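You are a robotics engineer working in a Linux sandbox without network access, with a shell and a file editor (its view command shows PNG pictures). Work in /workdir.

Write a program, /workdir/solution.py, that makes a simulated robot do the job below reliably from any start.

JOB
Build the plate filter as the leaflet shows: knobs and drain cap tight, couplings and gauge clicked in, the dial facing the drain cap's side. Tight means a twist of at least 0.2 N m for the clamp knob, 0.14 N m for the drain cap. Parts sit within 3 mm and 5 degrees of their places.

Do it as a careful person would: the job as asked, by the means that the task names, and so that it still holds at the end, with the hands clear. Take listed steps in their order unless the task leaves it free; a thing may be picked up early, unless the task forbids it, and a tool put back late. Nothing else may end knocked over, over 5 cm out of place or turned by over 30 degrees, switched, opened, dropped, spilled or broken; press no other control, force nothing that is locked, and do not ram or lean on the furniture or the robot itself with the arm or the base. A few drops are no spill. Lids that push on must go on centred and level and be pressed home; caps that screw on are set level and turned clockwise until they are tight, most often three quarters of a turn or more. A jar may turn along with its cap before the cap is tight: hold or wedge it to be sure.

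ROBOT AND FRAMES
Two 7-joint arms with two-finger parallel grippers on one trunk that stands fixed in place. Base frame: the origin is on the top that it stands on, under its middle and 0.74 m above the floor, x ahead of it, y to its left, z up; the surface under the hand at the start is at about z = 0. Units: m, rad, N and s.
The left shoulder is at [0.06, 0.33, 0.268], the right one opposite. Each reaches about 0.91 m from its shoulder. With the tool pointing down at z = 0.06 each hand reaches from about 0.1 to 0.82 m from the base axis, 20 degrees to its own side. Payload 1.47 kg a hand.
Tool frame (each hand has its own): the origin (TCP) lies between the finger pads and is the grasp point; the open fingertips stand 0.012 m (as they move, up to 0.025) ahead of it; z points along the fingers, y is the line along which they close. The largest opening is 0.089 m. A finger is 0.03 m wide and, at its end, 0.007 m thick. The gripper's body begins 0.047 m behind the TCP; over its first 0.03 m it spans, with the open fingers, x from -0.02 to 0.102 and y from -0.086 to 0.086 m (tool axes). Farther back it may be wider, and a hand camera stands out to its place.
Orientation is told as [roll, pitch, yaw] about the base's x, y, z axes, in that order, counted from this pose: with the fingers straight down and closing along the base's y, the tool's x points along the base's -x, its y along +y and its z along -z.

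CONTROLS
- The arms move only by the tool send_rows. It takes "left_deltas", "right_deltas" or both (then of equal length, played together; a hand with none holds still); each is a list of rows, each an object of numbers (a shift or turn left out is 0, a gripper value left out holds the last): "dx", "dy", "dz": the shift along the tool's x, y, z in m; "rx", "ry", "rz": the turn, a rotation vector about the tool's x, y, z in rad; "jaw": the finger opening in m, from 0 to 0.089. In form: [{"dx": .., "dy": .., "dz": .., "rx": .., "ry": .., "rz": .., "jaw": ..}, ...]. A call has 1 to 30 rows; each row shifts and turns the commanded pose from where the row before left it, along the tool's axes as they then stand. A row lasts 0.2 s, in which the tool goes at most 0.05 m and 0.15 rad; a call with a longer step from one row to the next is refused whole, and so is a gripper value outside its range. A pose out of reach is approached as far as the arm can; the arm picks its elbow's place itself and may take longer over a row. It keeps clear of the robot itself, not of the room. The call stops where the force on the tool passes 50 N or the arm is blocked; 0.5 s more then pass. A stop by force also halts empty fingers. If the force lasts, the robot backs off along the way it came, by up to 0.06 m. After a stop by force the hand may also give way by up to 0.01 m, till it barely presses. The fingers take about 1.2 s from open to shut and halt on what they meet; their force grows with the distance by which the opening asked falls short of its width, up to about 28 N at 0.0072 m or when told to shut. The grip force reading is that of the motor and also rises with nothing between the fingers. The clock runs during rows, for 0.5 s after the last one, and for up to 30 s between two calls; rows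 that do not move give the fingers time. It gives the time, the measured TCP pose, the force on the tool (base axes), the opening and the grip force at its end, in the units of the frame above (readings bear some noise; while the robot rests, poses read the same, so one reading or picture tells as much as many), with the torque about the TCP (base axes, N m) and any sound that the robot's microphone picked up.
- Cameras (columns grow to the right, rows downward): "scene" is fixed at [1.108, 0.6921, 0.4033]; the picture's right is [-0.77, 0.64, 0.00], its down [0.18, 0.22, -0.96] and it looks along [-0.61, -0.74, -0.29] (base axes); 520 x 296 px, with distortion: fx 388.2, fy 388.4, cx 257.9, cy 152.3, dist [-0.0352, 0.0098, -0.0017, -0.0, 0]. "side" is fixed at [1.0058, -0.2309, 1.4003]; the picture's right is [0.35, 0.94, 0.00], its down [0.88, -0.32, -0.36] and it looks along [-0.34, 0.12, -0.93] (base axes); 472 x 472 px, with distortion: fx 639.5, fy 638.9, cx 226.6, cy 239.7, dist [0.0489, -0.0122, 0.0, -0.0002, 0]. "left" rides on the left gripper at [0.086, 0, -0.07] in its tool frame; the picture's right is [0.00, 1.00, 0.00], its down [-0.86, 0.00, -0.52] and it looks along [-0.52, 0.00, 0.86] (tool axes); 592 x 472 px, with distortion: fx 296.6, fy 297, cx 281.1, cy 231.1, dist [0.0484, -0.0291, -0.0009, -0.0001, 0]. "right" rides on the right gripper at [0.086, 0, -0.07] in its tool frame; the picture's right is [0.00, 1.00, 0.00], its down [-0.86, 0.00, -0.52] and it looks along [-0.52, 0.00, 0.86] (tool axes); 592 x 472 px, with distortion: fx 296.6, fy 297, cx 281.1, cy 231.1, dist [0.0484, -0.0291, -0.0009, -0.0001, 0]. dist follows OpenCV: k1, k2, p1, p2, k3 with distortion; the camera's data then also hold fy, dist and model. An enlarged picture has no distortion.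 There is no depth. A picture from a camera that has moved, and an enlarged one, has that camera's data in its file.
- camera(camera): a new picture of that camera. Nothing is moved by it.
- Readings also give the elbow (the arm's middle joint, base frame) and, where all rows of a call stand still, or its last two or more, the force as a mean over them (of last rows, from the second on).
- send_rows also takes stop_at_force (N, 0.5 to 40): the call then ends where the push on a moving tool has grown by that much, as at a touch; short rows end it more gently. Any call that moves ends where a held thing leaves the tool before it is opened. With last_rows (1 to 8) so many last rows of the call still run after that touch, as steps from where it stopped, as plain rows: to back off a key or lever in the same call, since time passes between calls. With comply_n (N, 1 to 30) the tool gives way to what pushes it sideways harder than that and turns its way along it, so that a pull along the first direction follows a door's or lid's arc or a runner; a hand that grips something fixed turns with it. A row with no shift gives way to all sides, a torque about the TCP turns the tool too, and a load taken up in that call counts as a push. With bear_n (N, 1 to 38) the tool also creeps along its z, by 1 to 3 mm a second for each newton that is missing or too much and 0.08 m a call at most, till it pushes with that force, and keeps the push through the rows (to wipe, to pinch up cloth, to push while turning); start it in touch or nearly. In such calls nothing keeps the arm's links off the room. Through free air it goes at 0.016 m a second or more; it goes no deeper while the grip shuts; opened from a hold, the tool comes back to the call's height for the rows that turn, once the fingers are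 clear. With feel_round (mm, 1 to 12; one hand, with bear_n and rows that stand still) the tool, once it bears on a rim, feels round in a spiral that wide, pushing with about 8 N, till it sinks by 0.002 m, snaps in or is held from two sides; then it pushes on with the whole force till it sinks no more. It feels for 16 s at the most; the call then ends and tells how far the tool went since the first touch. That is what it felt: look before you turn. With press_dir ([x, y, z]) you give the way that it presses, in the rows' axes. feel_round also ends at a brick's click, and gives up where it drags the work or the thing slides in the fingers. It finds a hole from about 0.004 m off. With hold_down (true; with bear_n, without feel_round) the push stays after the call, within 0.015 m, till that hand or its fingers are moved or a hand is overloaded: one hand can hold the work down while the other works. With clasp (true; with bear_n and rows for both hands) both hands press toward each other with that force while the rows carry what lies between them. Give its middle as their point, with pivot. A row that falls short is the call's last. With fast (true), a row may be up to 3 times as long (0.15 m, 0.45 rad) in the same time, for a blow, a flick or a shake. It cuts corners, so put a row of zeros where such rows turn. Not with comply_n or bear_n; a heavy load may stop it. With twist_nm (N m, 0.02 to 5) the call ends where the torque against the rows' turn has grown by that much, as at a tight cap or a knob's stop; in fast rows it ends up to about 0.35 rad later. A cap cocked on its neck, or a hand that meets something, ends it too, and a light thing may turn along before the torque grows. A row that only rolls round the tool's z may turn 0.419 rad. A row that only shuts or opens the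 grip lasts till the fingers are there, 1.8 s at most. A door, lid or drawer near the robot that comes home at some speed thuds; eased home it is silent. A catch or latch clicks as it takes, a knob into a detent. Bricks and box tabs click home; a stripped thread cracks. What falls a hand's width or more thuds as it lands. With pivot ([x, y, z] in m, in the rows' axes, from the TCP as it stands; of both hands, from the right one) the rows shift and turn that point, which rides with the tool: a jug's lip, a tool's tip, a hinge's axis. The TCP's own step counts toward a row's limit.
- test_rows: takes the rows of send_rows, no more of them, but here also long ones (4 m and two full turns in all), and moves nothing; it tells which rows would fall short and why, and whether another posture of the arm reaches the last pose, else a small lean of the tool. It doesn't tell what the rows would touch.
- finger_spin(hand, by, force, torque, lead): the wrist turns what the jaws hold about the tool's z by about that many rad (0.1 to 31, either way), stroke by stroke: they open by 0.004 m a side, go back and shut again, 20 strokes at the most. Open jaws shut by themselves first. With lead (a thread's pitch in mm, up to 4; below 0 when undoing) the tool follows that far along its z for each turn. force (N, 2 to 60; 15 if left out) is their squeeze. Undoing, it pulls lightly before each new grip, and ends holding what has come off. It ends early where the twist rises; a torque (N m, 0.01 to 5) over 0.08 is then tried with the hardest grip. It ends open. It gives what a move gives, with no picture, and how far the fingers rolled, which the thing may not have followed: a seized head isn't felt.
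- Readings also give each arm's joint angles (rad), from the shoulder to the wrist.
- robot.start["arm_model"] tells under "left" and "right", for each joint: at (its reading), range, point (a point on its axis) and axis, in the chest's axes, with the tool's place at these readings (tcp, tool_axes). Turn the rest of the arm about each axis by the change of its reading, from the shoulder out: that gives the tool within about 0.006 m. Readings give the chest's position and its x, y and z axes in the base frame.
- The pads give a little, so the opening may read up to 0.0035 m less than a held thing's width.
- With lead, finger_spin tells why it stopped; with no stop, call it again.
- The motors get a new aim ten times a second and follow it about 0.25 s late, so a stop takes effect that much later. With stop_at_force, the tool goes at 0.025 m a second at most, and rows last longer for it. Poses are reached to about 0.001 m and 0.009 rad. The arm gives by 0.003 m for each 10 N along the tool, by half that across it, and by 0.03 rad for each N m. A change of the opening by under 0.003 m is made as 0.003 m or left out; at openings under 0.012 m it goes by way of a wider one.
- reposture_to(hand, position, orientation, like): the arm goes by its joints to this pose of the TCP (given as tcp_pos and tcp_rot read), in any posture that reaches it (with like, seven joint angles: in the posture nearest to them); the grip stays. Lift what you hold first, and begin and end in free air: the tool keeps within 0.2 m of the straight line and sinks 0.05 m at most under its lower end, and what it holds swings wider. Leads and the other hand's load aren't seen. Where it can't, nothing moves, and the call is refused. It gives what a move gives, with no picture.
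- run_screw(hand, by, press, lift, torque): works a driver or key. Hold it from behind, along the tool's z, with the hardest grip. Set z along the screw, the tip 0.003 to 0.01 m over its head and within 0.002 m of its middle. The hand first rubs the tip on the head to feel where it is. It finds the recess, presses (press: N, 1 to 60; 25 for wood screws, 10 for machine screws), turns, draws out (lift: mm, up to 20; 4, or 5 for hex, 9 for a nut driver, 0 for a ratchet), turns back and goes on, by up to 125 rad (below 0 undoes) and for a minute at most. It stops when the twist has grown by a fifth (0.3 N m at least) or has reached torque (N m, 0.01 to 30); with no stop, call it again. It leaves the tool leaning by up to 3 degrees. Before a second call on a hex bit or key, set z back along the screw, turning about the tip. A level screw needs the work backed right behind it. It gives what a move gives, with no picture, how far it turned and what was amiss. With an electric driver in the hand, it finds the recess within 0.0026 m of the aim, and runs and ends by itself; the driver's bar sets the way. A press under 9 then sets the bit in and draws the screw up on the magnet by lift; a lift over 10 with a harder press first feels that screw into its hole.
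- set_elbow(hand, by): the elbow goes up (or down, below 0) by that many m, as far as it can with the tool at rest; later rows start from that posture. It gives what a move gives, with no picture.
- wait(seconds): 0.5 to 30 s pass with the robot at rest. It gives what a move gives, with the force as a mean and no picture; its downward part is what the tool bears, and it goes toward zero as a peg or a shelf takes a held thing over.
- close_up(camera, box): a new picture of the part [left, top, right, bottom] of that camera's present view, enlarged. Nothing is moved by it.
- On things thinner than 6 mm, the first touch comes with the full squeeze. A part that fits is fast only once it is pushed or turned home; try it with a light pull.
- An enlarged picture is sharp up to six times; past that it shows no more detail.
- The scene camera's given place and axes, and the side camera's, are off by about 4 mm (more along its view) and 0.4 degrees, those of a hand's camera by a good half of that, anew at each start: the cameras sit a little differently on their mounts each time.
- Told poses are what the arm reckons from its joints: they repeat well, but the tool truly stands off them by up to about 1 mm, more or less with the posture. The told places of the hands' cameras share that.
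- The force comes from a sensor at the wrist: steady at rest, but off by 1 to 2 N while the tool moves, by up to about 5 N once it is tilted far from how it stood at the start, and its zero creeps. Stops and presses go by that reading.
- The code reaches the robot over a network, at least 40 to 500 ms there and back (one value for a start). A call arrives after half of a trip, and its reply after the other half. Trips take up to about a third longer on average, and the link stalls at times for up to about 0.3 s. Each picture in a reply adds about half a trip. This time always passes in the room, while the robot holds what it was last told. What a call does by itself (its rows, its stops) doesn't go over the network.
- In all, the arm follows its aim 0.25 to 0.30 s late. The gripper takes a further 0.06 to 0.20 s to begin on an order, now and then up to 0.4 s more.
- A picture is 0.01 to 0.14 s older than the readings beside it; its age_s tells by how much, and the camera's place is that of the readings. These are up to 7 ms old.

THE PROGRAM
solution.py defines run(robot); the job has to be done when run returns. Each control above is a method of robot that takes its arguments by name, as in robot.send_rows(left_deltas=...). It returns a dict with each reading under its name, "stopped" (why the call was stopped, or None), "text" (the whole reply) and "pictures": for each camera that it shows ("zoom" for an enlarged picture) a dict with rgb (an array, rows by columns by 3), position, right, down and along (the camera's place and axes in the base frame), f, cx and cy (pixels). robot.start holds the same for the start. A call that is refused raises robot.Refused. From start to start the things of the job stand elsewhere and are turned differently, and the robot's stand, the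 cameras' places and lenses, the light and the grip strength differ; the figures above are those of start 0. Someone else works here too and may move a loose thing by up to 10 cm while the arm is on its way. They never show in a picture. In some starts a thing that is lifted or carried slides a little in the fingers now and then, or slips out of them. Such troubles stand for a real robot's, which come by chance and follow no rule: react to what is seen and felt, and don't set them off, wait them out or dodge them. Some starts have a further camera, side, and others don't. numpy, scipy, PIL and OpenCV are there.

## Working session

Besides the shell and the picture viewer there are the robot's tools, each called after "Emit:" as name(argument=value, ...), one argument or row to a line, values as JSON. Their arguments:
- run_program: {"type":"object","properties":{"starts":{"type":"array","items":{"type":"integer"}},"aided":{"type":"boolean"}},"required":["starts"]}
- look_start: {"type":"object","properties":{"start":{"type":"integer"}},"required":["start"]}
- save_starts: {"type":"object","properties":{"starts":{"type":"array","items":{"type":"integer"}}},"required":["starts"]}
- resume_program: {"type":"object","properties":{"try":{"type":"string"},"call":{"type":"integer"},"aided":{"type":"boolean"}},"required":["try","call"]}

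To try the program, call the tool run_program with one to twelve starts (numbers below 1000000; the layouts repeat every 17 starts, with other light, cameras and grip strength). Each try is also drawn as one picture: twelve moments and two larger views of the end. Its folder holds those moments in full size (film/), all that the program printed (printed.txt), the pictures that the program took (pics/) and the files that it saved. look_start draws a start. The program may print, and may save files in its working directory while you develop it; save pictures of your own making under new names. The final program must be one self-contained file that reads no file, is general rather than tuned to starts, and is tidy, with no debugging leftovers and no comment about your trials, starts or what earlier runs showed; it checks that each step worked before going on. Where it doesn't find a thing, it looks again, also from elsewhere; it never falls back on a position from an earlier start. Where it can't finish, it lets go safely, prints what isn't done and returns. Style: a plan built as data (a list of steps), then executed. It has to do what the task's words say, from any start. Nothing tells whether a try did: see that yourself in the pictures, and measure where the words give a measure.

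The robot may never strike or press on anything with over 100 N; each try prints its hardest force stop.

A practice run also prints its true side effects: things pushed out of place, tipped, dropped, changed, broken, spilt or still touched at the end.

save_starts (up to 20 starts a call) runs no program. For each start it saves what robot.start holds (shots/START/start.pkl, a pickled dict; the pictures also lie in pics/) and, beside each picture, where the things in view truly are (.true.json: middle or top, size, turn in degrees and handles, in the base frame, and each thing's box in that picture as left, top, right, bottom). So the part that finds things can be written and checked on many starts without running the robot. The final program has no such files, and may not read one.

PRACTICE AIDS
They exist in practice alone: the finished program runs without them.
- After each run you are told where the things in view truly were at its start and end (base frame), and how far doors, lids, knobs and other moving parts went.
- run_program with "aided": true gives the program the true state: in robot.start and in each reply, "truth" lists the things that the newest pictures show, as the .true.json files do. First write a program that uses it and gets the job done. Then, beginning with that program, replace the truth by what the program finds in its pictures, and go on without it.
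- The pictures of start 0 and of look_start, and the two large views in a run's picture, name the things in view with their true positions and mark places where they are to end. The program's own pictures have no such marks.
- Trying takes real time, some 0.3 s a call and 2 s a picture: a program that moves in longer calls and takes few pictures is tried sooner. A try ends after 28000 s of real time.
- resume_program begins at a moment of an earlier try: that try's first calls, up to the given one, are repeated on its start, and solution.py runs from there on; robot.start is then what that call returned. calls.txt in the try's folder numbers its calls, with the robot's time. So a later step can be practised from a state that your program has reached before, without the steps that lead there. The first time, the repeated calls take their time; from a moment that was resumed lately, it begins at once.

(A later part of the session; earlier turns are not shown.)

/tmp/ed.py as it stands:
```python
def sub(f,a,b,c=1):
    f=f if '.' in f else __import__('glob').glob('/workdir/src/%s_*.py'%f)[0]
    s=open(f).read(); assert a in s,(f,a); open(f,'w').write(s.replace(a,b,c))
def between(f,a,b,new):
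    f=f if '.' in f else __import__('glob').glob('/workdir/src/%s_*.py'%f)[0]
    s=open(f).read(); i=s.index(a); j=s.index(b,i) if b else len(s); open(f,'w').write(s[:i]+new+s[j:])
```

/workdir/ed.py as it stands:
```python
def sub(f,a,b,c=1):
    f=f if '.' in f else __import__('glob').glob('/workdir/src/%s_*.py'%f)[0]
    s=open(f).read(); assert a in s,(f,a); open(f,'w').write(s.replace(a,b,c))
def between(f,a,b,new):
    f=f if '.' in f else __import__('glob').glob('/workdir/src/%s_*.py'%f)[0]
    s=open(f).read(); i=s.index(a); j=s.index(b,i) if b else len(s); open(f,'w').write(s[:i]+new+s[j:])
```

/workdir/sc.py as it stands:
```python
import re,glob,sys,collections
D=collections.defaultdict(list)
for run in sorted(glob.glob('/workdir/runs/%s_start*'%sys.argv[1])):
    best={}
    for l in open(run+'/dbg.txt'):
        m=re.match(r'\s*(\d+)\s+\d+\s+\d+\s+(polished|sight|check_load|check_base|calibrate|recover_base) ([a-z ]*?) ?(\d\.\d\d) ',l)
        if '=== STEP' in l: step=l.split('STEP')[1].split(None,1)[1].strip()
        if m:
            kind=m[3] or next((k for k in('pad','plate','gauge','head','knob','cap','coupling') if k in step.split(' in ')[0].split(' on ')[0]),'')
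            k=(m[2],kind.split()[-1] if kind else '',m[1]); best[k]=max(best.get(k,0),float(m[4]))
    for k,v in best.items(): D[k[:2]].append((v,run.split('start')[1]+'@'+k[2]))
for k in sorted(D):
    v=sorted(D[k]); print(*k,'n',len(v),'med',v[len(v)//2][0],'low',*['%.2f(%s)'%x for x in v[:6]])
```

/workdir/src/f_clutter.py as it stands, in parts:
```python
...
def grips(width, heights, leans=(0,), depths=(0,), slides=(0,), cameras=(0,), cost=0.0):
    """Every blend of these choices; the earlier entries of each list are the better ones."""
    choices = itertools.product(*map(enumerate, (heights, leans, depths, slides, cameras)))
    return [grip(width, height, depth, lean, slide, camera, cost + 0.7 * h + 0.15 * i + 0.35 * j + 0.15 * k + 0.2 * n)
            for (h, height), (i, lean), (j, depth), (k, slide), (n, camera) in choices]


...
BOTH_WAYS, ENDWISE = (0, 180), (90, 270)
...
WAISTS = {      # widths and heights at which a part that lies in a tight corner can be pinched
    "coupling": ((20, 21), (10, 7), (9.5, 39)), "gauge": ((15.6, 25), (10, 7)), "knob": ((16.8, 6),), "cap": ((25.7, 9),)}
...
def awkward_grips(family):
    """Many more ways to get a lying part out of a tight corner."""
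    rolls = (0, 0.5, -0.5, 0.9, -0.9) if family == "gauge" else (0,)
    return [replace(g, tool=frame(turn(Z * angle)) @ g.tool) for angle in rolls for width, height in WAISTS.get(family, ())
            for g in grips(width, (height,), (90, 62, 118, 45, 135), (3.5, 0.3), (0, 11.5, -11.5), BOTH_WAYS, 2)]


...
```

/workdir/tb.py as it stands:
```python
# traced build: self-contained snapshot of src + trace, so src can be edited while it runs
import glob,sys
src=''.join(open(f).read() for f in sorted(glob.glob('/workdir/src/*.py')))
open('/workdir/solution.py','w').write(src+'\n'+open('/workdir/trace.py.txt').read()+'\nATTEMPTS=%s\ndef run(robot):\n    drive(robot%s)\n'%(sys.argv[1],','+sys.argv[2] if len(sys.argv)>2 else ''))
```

```bash
cd /workdir && cut -c1-230 runs/038_start30/dbg.txt | grep -v "polished\|examine" | head -24; echo; cut -c1-210 runs/039_start30/dbg.txt | grep -v "polished" | awk '/examine/{if(!(n++%2))print;next}{print}' | head -60
```

```text
 880     0 1505 === STEP 17 red coupling in its port
 880     0 1506 ROUTE red coupling (377.1 -114.9 18.9|t91.6 y59.3) pick r(394.3 -86.9 38.9|y1.033 l-0.240,0.164) c1.17 r-0.2 o35 put r(568.0 -162.0 68.5|y1.740 l1.290,0.221) c0.82 r-2.4 o27 g0.30 cpu1.0
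 888  1183 1515 ROUTE red coupling (374.0 -112.8 19.3|t91.1 y58.4) pick r(391.4 -85.2 39.5|y1.022 l-0.230,0.161) c0.39 r-0.4 o35 put r(568.0 -162.0 68.5|y1.740 l1.290,0.221) c0.82 r-2.4 o27 g0.30 cpu0.5
 890  1189 1519 send9 {'stop_at_force': 4.5} r(391.7 -84.3 40.0|y1.019 l-0.226,0.163) r-0.21 q3 0.2 g96 F[ 0.4  0.4 -1. ] T0.0 w34.8 
 891  1191 1523 send1  r(391.6 -84.3 40.0|y1.027 l-0.226,0.161) r-0.21 q3 0.2 g96 F[ 0.3  0.4 -0.7] T0.0 w19.6 
 899  1202 1538 check_load 0.78 (563.9 -140.7 51.5|t0.4 y-80.7) d [-1.1 -0.1 -0. ] rot [ 0.6 -0.4 -0. ]
 900  1202 1539 check_base 0.72 (498.7 -79.0 7.5|t0.0 y-0.1) d [-0.2  0.1 -0.5] rot [-0.   0.   0.2]
 909  1208 1553 settled [0.39 0.04 0.23] 0.0033 q3 0.00
 910  1210 1557 send8 {'stop_at_force': 3.5} r(569.3 -161.7 74.9|y1.740 l1.281,0.232) r-2.54 q3 0.0 g56 F[ 0.7  0.2 -1. ] T0.16 w19.6 ['stopped in row 6 (right hand): FORCE']
 911  1221 1586 send1 {'bear_n': 9.0, 'feel_round': 3.0, 'press_dir': ''} r(570.1 -161.5 68.9|y1.778 l1.276,0.286) r-2.53 q3 0.0 g54 F[ 0.7  0.1 -0.4] T0.18 w19.6 ['the right tool went since the first touch: [0.0007, 0.0004, -0.00
 920  1231 1595 sight red coupling 0.73 (564.3 -140.7 36.4|t3.3 y-74.6) d [-0.9  1.4 -0.3] nv 1
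 920  1231 1595 === STEP 18 red coupling clicked in
 925  1240 1601 check_base 0.76 (499.4 -80.0 8.2|t0.0 y0.1) d [ 0.7 -1.1  0.2] rot [ 0.  -0.   0.2]
 928  1244 1604 send7 {'stop_at_force': 4.5} r(565.9 -141.4 93.6|y-0.782 l-0.003,-0.000) r0.95 q3 -0.5 g100 F[ 0.1 -0.2 -1.5] T0.0 w26.4 
 930  1248 1610 send6 {'stop_at_force': 3.5} r(566.5 -141.5 89.4|y-0.782 l-0.004,0.001) r0.95 q3 -0.5 g99 F[ 0.2  0.  -0.9] T0.0 w11.6 ['stopped in row 4 (right hand): FORCE']
 931  1248 1612  send1  r(566.9 -141.8 89.1|y-0.782 l-0.001,-0.001) r0.94 q3 -0.5 g99 F[-0.5  0.   3.3] T-0.02 w11.6 
 932  1249 1614  send1  r(567.2 -142.2 89.0|y-0.779 l0.004,-0.004) r0.93 q3 -0.5 g100 F[-2.  -2.2  9.3] T0.02 w12.0 
 933  1250 1617  send1  r(567.0 -142.5 88.8|y-0.780 l0.004,-0.006) r0.94 q3 -0.5 g100 F[-1.8 -1.8 11.5] T0.0 w12.0 
 934  1251 1619  send1  r(567.8 -142.5 88.1|y-0.774 l0.001,0.006) r0.93 q3 -0.5 g99 F[-3.1 -2.1 15.8] T0.0 w12.0 
 935  1252 1621  send1  r(566.6 -142.0 87.8|y-0.775 l-0.001,-0.011) r0.94 q3 -0.5 g100 F[-1.8 -2.4 18.7] T0.0 w12.0 
 936  1252 1624  send1  r(566.6 -141.9 87.3|y-0.784 l-0.001,-0.004) r0.94 q3 -0.5 g99 F[-1.6 -2.3 22.5] T0.0 w12.0 
 937  1253 1626  send1  r(566.8 -142.4 87.0|y-0.779 l0.002,-0.002) r0.93 q3 -0.5 g99 F[-2.  -1.8 25.8] T0.03 w12.0 
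 938  1254 1628  send1  r(566.2 -142.6 82.9|y-0.780 l0.008,-0.008) r0.93 q3 -0.5 g99 F[ 2.5 -0.8 22.8] T0.0 w12.0 ['heard: snap']
 939  1255 1632 PUSH (True, np.float64(-0.0007879107495423338))

 880     0   95 === STEP 17 red coupling in its port
 880     0   96 ROUTE red coupling (377.1 -114.9 18.9|t91.6 y59.3) pick r(394.3 -86.9 38.9|y1.033 l-0.240,0.164) c1.17 r-0.2 o35 put r(568.0 -162.0 68.5|y1.740 l1.290,0.221) c0.82 r-2.4 o27 g0.30 cpu1.0
 888  1251  105 examine red coupling 0.00 (373.4 -113.4 19.1|t90.6 y58.7) d [-3.6  1.4  0.5] nv 2
 904  1264  119 stock cpu0.2 MISSING ['red coupling'] gauge 0.69 (383.7 264.4 16.9|t89.6 y-0.8); blue coupling 0.46 (603.2 -17.1 7.3|t86.4 y13.8)
 924  1280  134 REPOSTURE swivel_for l [0.6, 0.09, -0.92, 1.89, 0.42, 1.33, -2.01] off like 0.02 
 946  1294  151 stock cpu1.7 MISSING [] gauge 0.69 (383.7 264.4 16.9|t89.6 y-0.8); blue coupling 0.46 (603.2 -17.1 7.3|t86.4 y13.8); red coupling 0.69 (566.5 -126.3 38.6|t89.7 y-235.4)
 946  1294  162 DETOUR red coupling (566.5 -126.3 38.6|t89.7 y-235.4) pick r(563.8 -121.7 65.9|y-0.972 l0.398,0.293) c0.98 r1.1 o25 put r(409.0 -107.7 45.8|y-1.314 l0.467,0.144) c0.18 r1.3 o17 g2.95 cpu10.2
 954  1315  176 REPOSTURE swivel_for r [0.56, 0.21, -0.16, 1.7, 0.03, 1.24, -0.74] off like 0.01 
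 958  1322  182 examine red coupling 0.72 (566.4 -126.2 38.5|t90.3 y-235.3) d [-0.1  0.1 -0.3] nv 2
 958  1322  189 DETOUR red coupling (566.4 -126.2 38.5|t90.3 y-235.3) pick r(563.6 -121.4 65.8|y-0.970 l0.389,0.288) c0.95 r0.9 o25 put r(409.0 -107.7 45.8|y-1.314 l0.467,0.144) c0.18 r1.0 o17 g2.95 cpu7.1
 961  1335  198 send9 {'stop_at_force': 4.5} r(563.6 -121.1 66.6|y-0.970 l0.387,0.288) r0.81 q3 -0.3 g79 F[ 0.4  0.2 -1.2] T0.02 w24.8 
 962  1337  201 TROUBLE Trouble('the fingers missed the red coupling')
 964  1340  215 DETOUR red coupling (566.4 -126.2 38.5|t90.3 y-235.3) pick r(563.6 -121.4 65.8|y2.172 l0.389,0.288) c1.09 r-2.3 o25 put r(409.0 -107.7 45.8|y1.828 l0.467,0.144) c0.18 r-2.2 o17 g3.00 cpu9.4
 974  1362  230 examine red coupling 0.70 (562.9 -125.8 38.7|t90.7 y-233.3) d [-4.1 -0.  -0. ] nv 2
 974  1362  238 DETOUR red coupling (562.9 -125.8 38.7|t90.7 y-233.3) pick r(552.3 -126.5 64.4|y-0.844 l0.572,0.046) c0.73 r0.5 o25 put r(409.0 -107.7 45.8|y-1.314 l0.467,0.144) c0.18 r1.3 o17 g2.95 cpu7.1
 979  1380  249 send9 {'stop_at_force': 4.5} r(552.5 -127.6 64.0|y-0.845 l0.567,0.042) r0.37 q3 -0.1 g86 F[ 0.2 -0.4 -1.4] T0.01 w24.8 
 980  1382  252 TROUBLE Trouble('the fingers missed the red coupling')
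 982  1385  266 DETOUR red coupling (562.9 -125.8 38.7|t90.7 y-233.3) pick r(558.9 -119.8 63.1|y2.208 l0.374,0.297) c1.46 r-2.4 o17 put r(408.6 -106.3 42.9|y1.828 l0.467,0.144) c0.20 r-2.2 o17 g2.65 cpu10.2
 992  1408  282 examine red coupling 0.73 (562.3 -124.2 38.5|t90.2 y-228.3) d [-2.   0.5 -0. ] nv 2
 992  1408  289 DETOUR red coupling (562.3 -124.2 38.5|t90.1 y-228.3) pick r(557.9 -118.7 62.9|y2.295 l0.354,0.334) c1.00 r-2.2 o17 put r(408.6 -106.3 42.9|y1.828 l0.467,0.144) c0.18 r-1.9 o17 g2.65 cpu6.5
 997  1423  299 send9 {'stop_at_force': 4.5} r(558.5 -118.9 66.1|y2.290 l0.354,0.327) r-2.22 q3 0.2 g66 F[ 0.5  0.3 -0.9] T0.01 w16.8 ['stopped in row 9 (right hand): FORCE']
 998  1424  301 send1 {'stop_at_force': 4.5} r(557.7 -118.4 64.9|y2.289 l0.355,0.338) r-2.22 q3 0.2 g66 F[ 0.7  0.3 -0.7] T0.02 w17.6 ['stopped in row 1 (right hand): FORCE']
 998  1424  301 TROUBLE Astray("something is in the fingers' way")
1019  1443  320 stock cpu0.0 MISSING [] gauge 0.69 (383.7 264.4 16.9|t89.6 y-0.8); blue coupling 0.46 (603.2 -17.1 7.3|t86.4 y13.8); red coupling 0.74 (562.3 -124.2 38.5|t90.1 y-228.3)
1019  1443  329 DETOUR red coupling (562.3 -124.2 38.5|t90.1 y-228.3) pick r(557.9 -118.7 62.9|y-0.847 l0.354,0.334) c1.95 r1.0 o17 put r(408.6 -106.3 42.9|y-1.314 l0.467,0.144) c0.18 r1.2 o17 g2.60 cpu9.7
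1027  1461  342 examine red coupling 0.75 (561.5 -124.8 38.5|t90.3 y-230.0) d [-0.4 -0.2 -0.1] nv 2
1027  1461  350 DETOUR red coupling (561.5 -124.8 38.5|t90.3 y-230.0) pick r(561.8 -124.6 61.9|y2.263 l0.590,0.511) c1.03 r-2.4 o25 put r(410.4 -113.2 41.9|y1.825 l0.755,0.218) c0.34 r-2.3 o17 g2.95 cpu7.1
1032  1479  361 send9 {'stop_at_force': 4.5} r(561.6 -123.5 61.9|y2.258 l0.589,0.505) r-2.23 q3 0.5 g53 F[ 0.6  0.8 -1. ] T0.1 w24.8 
1033  1481  364 send1  r(564.2 -124.8 63.7|y2.266 l0.588,0.508) r-2.24 q3 0.5 g53 F[ 1.2 -1.5  2.8] T0.11 w10.0 
1038  1486  372 check_load 0.41 (410.4 -110.9 36.9|t91.2 y-75.1) d [ 0.5  0.2 -1.6] rot [-1.3 -0.4 -0.3]
1038  1486  372 check_load 0.65 (410.0 -110.9 36.2|t94.5 y-76.2) d [ 1.4  0.4 -3.5] rot [-4.3 -2.2 -1.4]
1038  1486  372 check_load 0.44 (409.7 -109.9 40.4|t81.1 y-74.9) d [ 1.9 -3.3  0.6] rot [-2.7 -0.5 -0.1]
1038  1486  372 check_load 0.35 (410.6 -112.9 40.8|t111.0 y-75.3) d [ 0.7  2.3 -0.6] rot [-8.9 -4.4 -0.5]
1038  1486  372 check_load 0.62 (410.1 -110.9 37.5|t95.7 y-76.1) d [ 2.1 -2.4 -5.4] rot [-5.3 -2.7 -1.3]
1038  1486  372 check_load 0.26 (408.8 -106.9 42.2|t75.7 y-75.0) d [ 1.9 -3.4  1.6] rot [ 2.5  1.3 -0.3]
1038  1486  372 check_load 0.72 (410.0 -110.7 39.0|t98.6 y-76.2) d [ 0.8  2.9 -0.9] rot [ 3.  -1.  -1.4]
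1038  1486  372 check_load 0.67 (409.9 -110.9 35.4|t93.9 y-76.3) d [ 0.7  3.2 -1.2] rot [-3.7 -2.  -1.5]
1038  1486  372 check_load 0.42 (409.6 -109.8 38.4|t81.0 y-75.2) d [ 1.2 -0.5  1.4] rot [-2.7 -0.1 -0.4]
1038  1486  372 check_load 0.29 (411.2 -118.4 35.5|t99.0 y-76.0) d [0.5 0.8 1.1] rot [ 2.7 -1.1 -1.2]
1040  1490  376 send8 {'stop_at_force': 3.5} r(412.0 -118.3 42.4|y1.840 l0.888,0.295) r-2.52 q3 0.5 g50 F[-0.4 -0.1  1.3] T0.13 w10.0 
1042  1493  380 ROUTE red coupling (410.2 -112.8 18.9|t90.0 y-75.1) pick r(402.0 -80.4 38.6|y1.836 l-0.511,-0.118) c0.17 r-0.6 o35 put r(567.9 -160.9 69.7|y1.740 l1.032,0.177) c0.77 r-2.4 o27 g0.00 cpu0.7
1051  1502  386 REPOSTURE swivel_for r [0.34, -0.5, 0.02, 2.49, 0.36, 0.97, -1.14] off like 0.00 
1056  1508  392 examine red coupling 0.66 (408.3 -112.7 18.5|t91.3 y-76.8) d [-1.4  0.2 -0.8] nv 2
1056  1508  392 ROUTE red coupling (408.3 -112.7 18.5|t91.3 y-256.6) pick r(401.5 -82.2 39.1|y1.808 l-0.535,-0.108) c0.18 r-0.7 o35 put r(568.1 -162.4 67.1|y1.740 l1.032,0.177) c0.59 r-2.3 o27 g0.15 cpu0.4
1059  1515  396 send9 {'stop_at_force': 4.5} r(401.2 -81.8 40.0|y1.808 l-0.535,-0.112) r-0.53 q3 0.3 g97 F[ 0.6  0.9 -0.9] T-0.07 w35.2 
1060  1516  398 send1  r(401.2 -81.9 40.0|y1.808 l-0.535,-0.112) r-0.53 q3 0.3 g97 F[ 0.3  0.8 -0.6] T-0.06 w19.6 
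1068  1527  413 check_load 0.79 (564.6 -140.5 52.7|t0.8 y-80.2) d [-1.1 -0.2  0.3] rot [ 0.7 -0.2 -0. ]
1069  1527  414 check_base 0.73 (499.1 -80.0 7.8|t0.0 y0.1) d [ 0.2 -0.9 -0.2] rot [ 0.  -0.   0.4]
1078  1534  432 settled [ 0.2  -0.01  0.2 ] 0.0040 q3 0.02
1079  1536  437 send8 {'stop_at_force': 3.5} r(569.3 -163.5 73.1|y1.744 l1.019,0.182) r-2.44 q3 0.0 g61 F[ 0.5  0.2 -1.2] T0.07 w19.6 ['stopped in row 5 (right hand): FORCE']
1080  1553  491 send1 {'bear_n': 9.0, 'feel_round': 3.0, 'press_dir': ''} r(568.6 -162.5 65.3|y1.702 l1.040,0.137) r-2.47 q3 0.0 g60 F[ 0.7 -1.4  7.5] T0.1 w19.6 ['the right tool went since the first touch: [-0
1089  1562  500 sight red coupling 0.69 (564.7 -141.2 35.5|t2.0 y-85.4) d [-0.8  0.4  0.9] nv 1
1089  1562  501 === STEP 18 red coupling clicked in
1094  1571  507 check_base 0.73 (499.6 -80.1 7.9|t0.0 y0.1) d [ 0.5 -0.1 -0.1] rot [-0. -0.  0.]
1098  1576  510 send7 {'stop_at_force': 4.5} r(565.2 -141.6 92.1|y-0.446 l-0.001,-0.002) r0.65 q3 -0.4 g102 F[ 0.1  0.4 -1.1] T0.0 w26.4 
1100  1578  515 send6 {'stop_at_force': 3.5} r(565.4 -141.8 89.2|y-0.446 l-0.003,-0.001) r0.65 q3 -0.4 g101 F[ 0.2  0.3 -0.4] T0.0 w11.6 ['stopped in row 4 (right hand): FORCE']
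1101  1579  517  send1  r(566.0 -141.8 89.1|y-0.440 l0.006,0.003) r0.63 q3 -0.4 g101 F[-1.4 -0.3  3.9] T-0.01 w12.0 
1102  1580  519  send1  r(566.5 -141.4 88.9|y-0.442 l-0.002,-0.005) r0.65 q3 -0.4 g101 F[-2.4 -1.2  8.9] T-0.02 w12.0 
1103  1580  521  send1  r(566.7 -142.0 88.7|y-0.442 l0.002,-0.001) r0.64 q3 -0.4 g101 F[-1.4 -0.1 11.7] T0.0 w12.0 
1104  1581  523  send1  r(566.3 -142.0 88.3|y-0.442 l0.002,-0.003) r0.64 q3 -0.4 g101 F[-1.8 -0.5 14.9] T0.0 w12.0 
```

```bash
cd /workdir && python - <<'EOF'
from ed import *
sub('f','''for angle in rolls for width, height in WAISTS.get(family, ())
            for g in grips(width, (height,), (90, 62, 118, 45, 135), (3.5, 0.3), (0, 11.5, -11.5), BOTH_WAYS, 2)]''',
'''for angle in rolls for width, height in WAISTS.get(family, ())
            for g in grips(width, (height,), (90, 62, 118, 45, 135), (3.5, 0.3), (0, 11.5, -11.5), BOTH_WAYS, 4 - 0.1 * width)]''')
EOF
grep -l "hardest press\|leant" runs/037_start*/dbg.txt; python sc.py 037 2>&1 | cut -c1-220 | head -20; for d in runs/037_start*; do echo $d $(grep PUSH $d/dbg.txt | grep -o "True\|False" | tr '\n' ' ') $(awk '/STEP 24/,0' $d/dbg.txt | grep "sight gauge" | sort -k6,6r | head -1 | cut -c17-75); done; python tb.py 6
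```

```text
calibrate  n 24 med 0.75 low 0.62(23@93) 0.63(33@46) 0.66(18@95) 0.68(28@41) 0.73(24@41) 0.73(26@42)
check_base cap n 24 med 0.71 low 0.64(18@919) 0.64(26@816) 0.64(27@817) 0.64(30@823) 0.65(19@921) 0.65(24@775)
check_base coupling n 45 med 0.67 low 0.54(28@1025) 0.54(28@997) 0.55(18@1123) 0.59(26@994) 0.60(18@1057) 0.60(18@1098)
check_base gauge n 11 med 0.68 low 0.63(29@1244) 0.64(19@1228) 0.65(24@1074) 0.67(28@1087) 0.68(20@1172) 0.68(31@1125)
check_base head n 12 med 0.81 low 0.77(24@488) 0.78(28@503) 0.79(26@500) 0.80(29@576) 0.80(33@674) 0.81(18@539)
check_base knob n 24 med 0.75 low 0.62(23@570) 0.63(24@525) 0.66(24@601) 0.66(27@548) 0.67(28@627) 0.67(31@601)
check_base pad n 61 med 0.76 low 0.69(28@166) 0.69(31@278) 0.70(24@235) 0.71(19@184) 0.71(28@238) 0.72(18@179)
check_base plate n 60 med 0.8 low 0.75(18@134) 0.75(20@148) 0.75(23@132) 0.75(29@148) 0.76(26@135) 0.76(28@129)
check_load cap n 12 med 0.77 low 0.74(30@794) 0.75(19@900) 0.75(28@795) 0.76(24@774) 0.77(20@840) 0.77(26@792)
check_load coupling n 32 med 0.77 low 0.59(29@1107) 0.63(28@896) 0.66(24@883) 0.66(28@996) 0.67(29@1003) 0.68(19@1126)
check_load gauge n 14 med 0.7 low 0.61(28@1086) 0.63(24@1073) 0.65(19@1227) 0.66(18@1168) 0.66(20@1171) 0.66(31@1124)
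check_load head n 12 med 0.78 low 0.71(30@487) 0.73(23@534) 0.76(18@538) 0.77(24@487) 0.77(28@502) 0.77(33@673)
check_load knob n 26 med 0.74 low 0.59(31@678) 0.70(28@626) 0.72(18@711) 0.72(33@784) 0.73(23@649) 0.73(28@543)
check_load pad n 62 med 0.75 low 0.64(28@393) 0.64(33@225) 0.66(18@503) 0.66(33@500) 0.67(19@183) 0.67(19@486)
check_load plate n 60 med 0.78 low 0.71(18@389) 0.72(18@223) 0.73(18@311) 0.74(18@133) 0.74(18@465) 0.74(28@202)
polished cap n 12 med 0.78 low 0.72(33@948) 0.77(18@877) 0.77(24@762) 0.78(19@891) 0.78(20@830) 0.78(26@782)
polished coupling n 61 med 0.66 low 0.00(19@1083) 0.00(33@1166) 0.50(33@1048) 0.52(26@890) 0.56(33@1220) 0.57(18@984)
polished gauge n 18 med 0.72 low 0.00(29@1197) 0.58(33@1327) 0.61(24@1033) 0.66(28@1049) 0.67(28@1072) 0.68(26@1025)
polished head n 13 med 0.7 low 0.61(23@518) 0.64(33@662) 0.65(31@550) 0.65(33@614) 0.67(29@566) 0.69(26@488)
polished knob n 26 med 0.67 low 0.51(33@776) 0.55(33@697) 0.58(26@608) 0.60(19@636) 0.61(29@599) 0.63(18@703)
runs/037_start18 True True True sight gauge 0.64 (500.2 -29.1 123.4|t0.4 y-0.4) d [-0.9 0.
runs/037_start19 True True True sight gauge 0.59 (451.1 19.3 124.2|t0.5 y-0.0) d [-0.7 -0.3
runs/037_start20 True True True sight gauge 0.61 (501.0 20.4 123.0|t0.4 y-0.2) d [ 0.1 -0.4
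runs/037_start23 True True True sight gauge 0.64 (500.5 -80.5 122.6|t0.7 y1.0) d [ 1.7 -1.3
runs/037_start24 True True True sight gauge 0.60 (499.4 -81.0 121.7|t0.2 y0.3) d [ 0.9 0.
runs/037_start26 True True True sight gauge 0.65 (500.6 -80.8 122.4|t0.3 y-0.7) d [-0.4 0.
runs/037_start27 True True True sight gauge 0.61 (500.3 -81.1 123.0|t0.4 y-1.2) d [-0.7 -0.
runs/037_start28 True True True sight gauge 0.64 (500.1 -80.1 122.9|t0.4 y-0.3) d [ 1.1 1.
runs/037_start29 True True True sight gauge 0.61 (498.9 119.9 123.4|t0.2 y-0.3) d [-0.1 0.
runs/037_start30
runs/037_start31 True True True sight gauge 0.62 (500.1 -81.3 123.7|t0.4 y-0.3) d [-0. -0.
runs/037_start33 True True True sight gauge 0.63 (500.4 18.7 122.2|t0.3 y-0.3) d [ 0.4 -2.3
```

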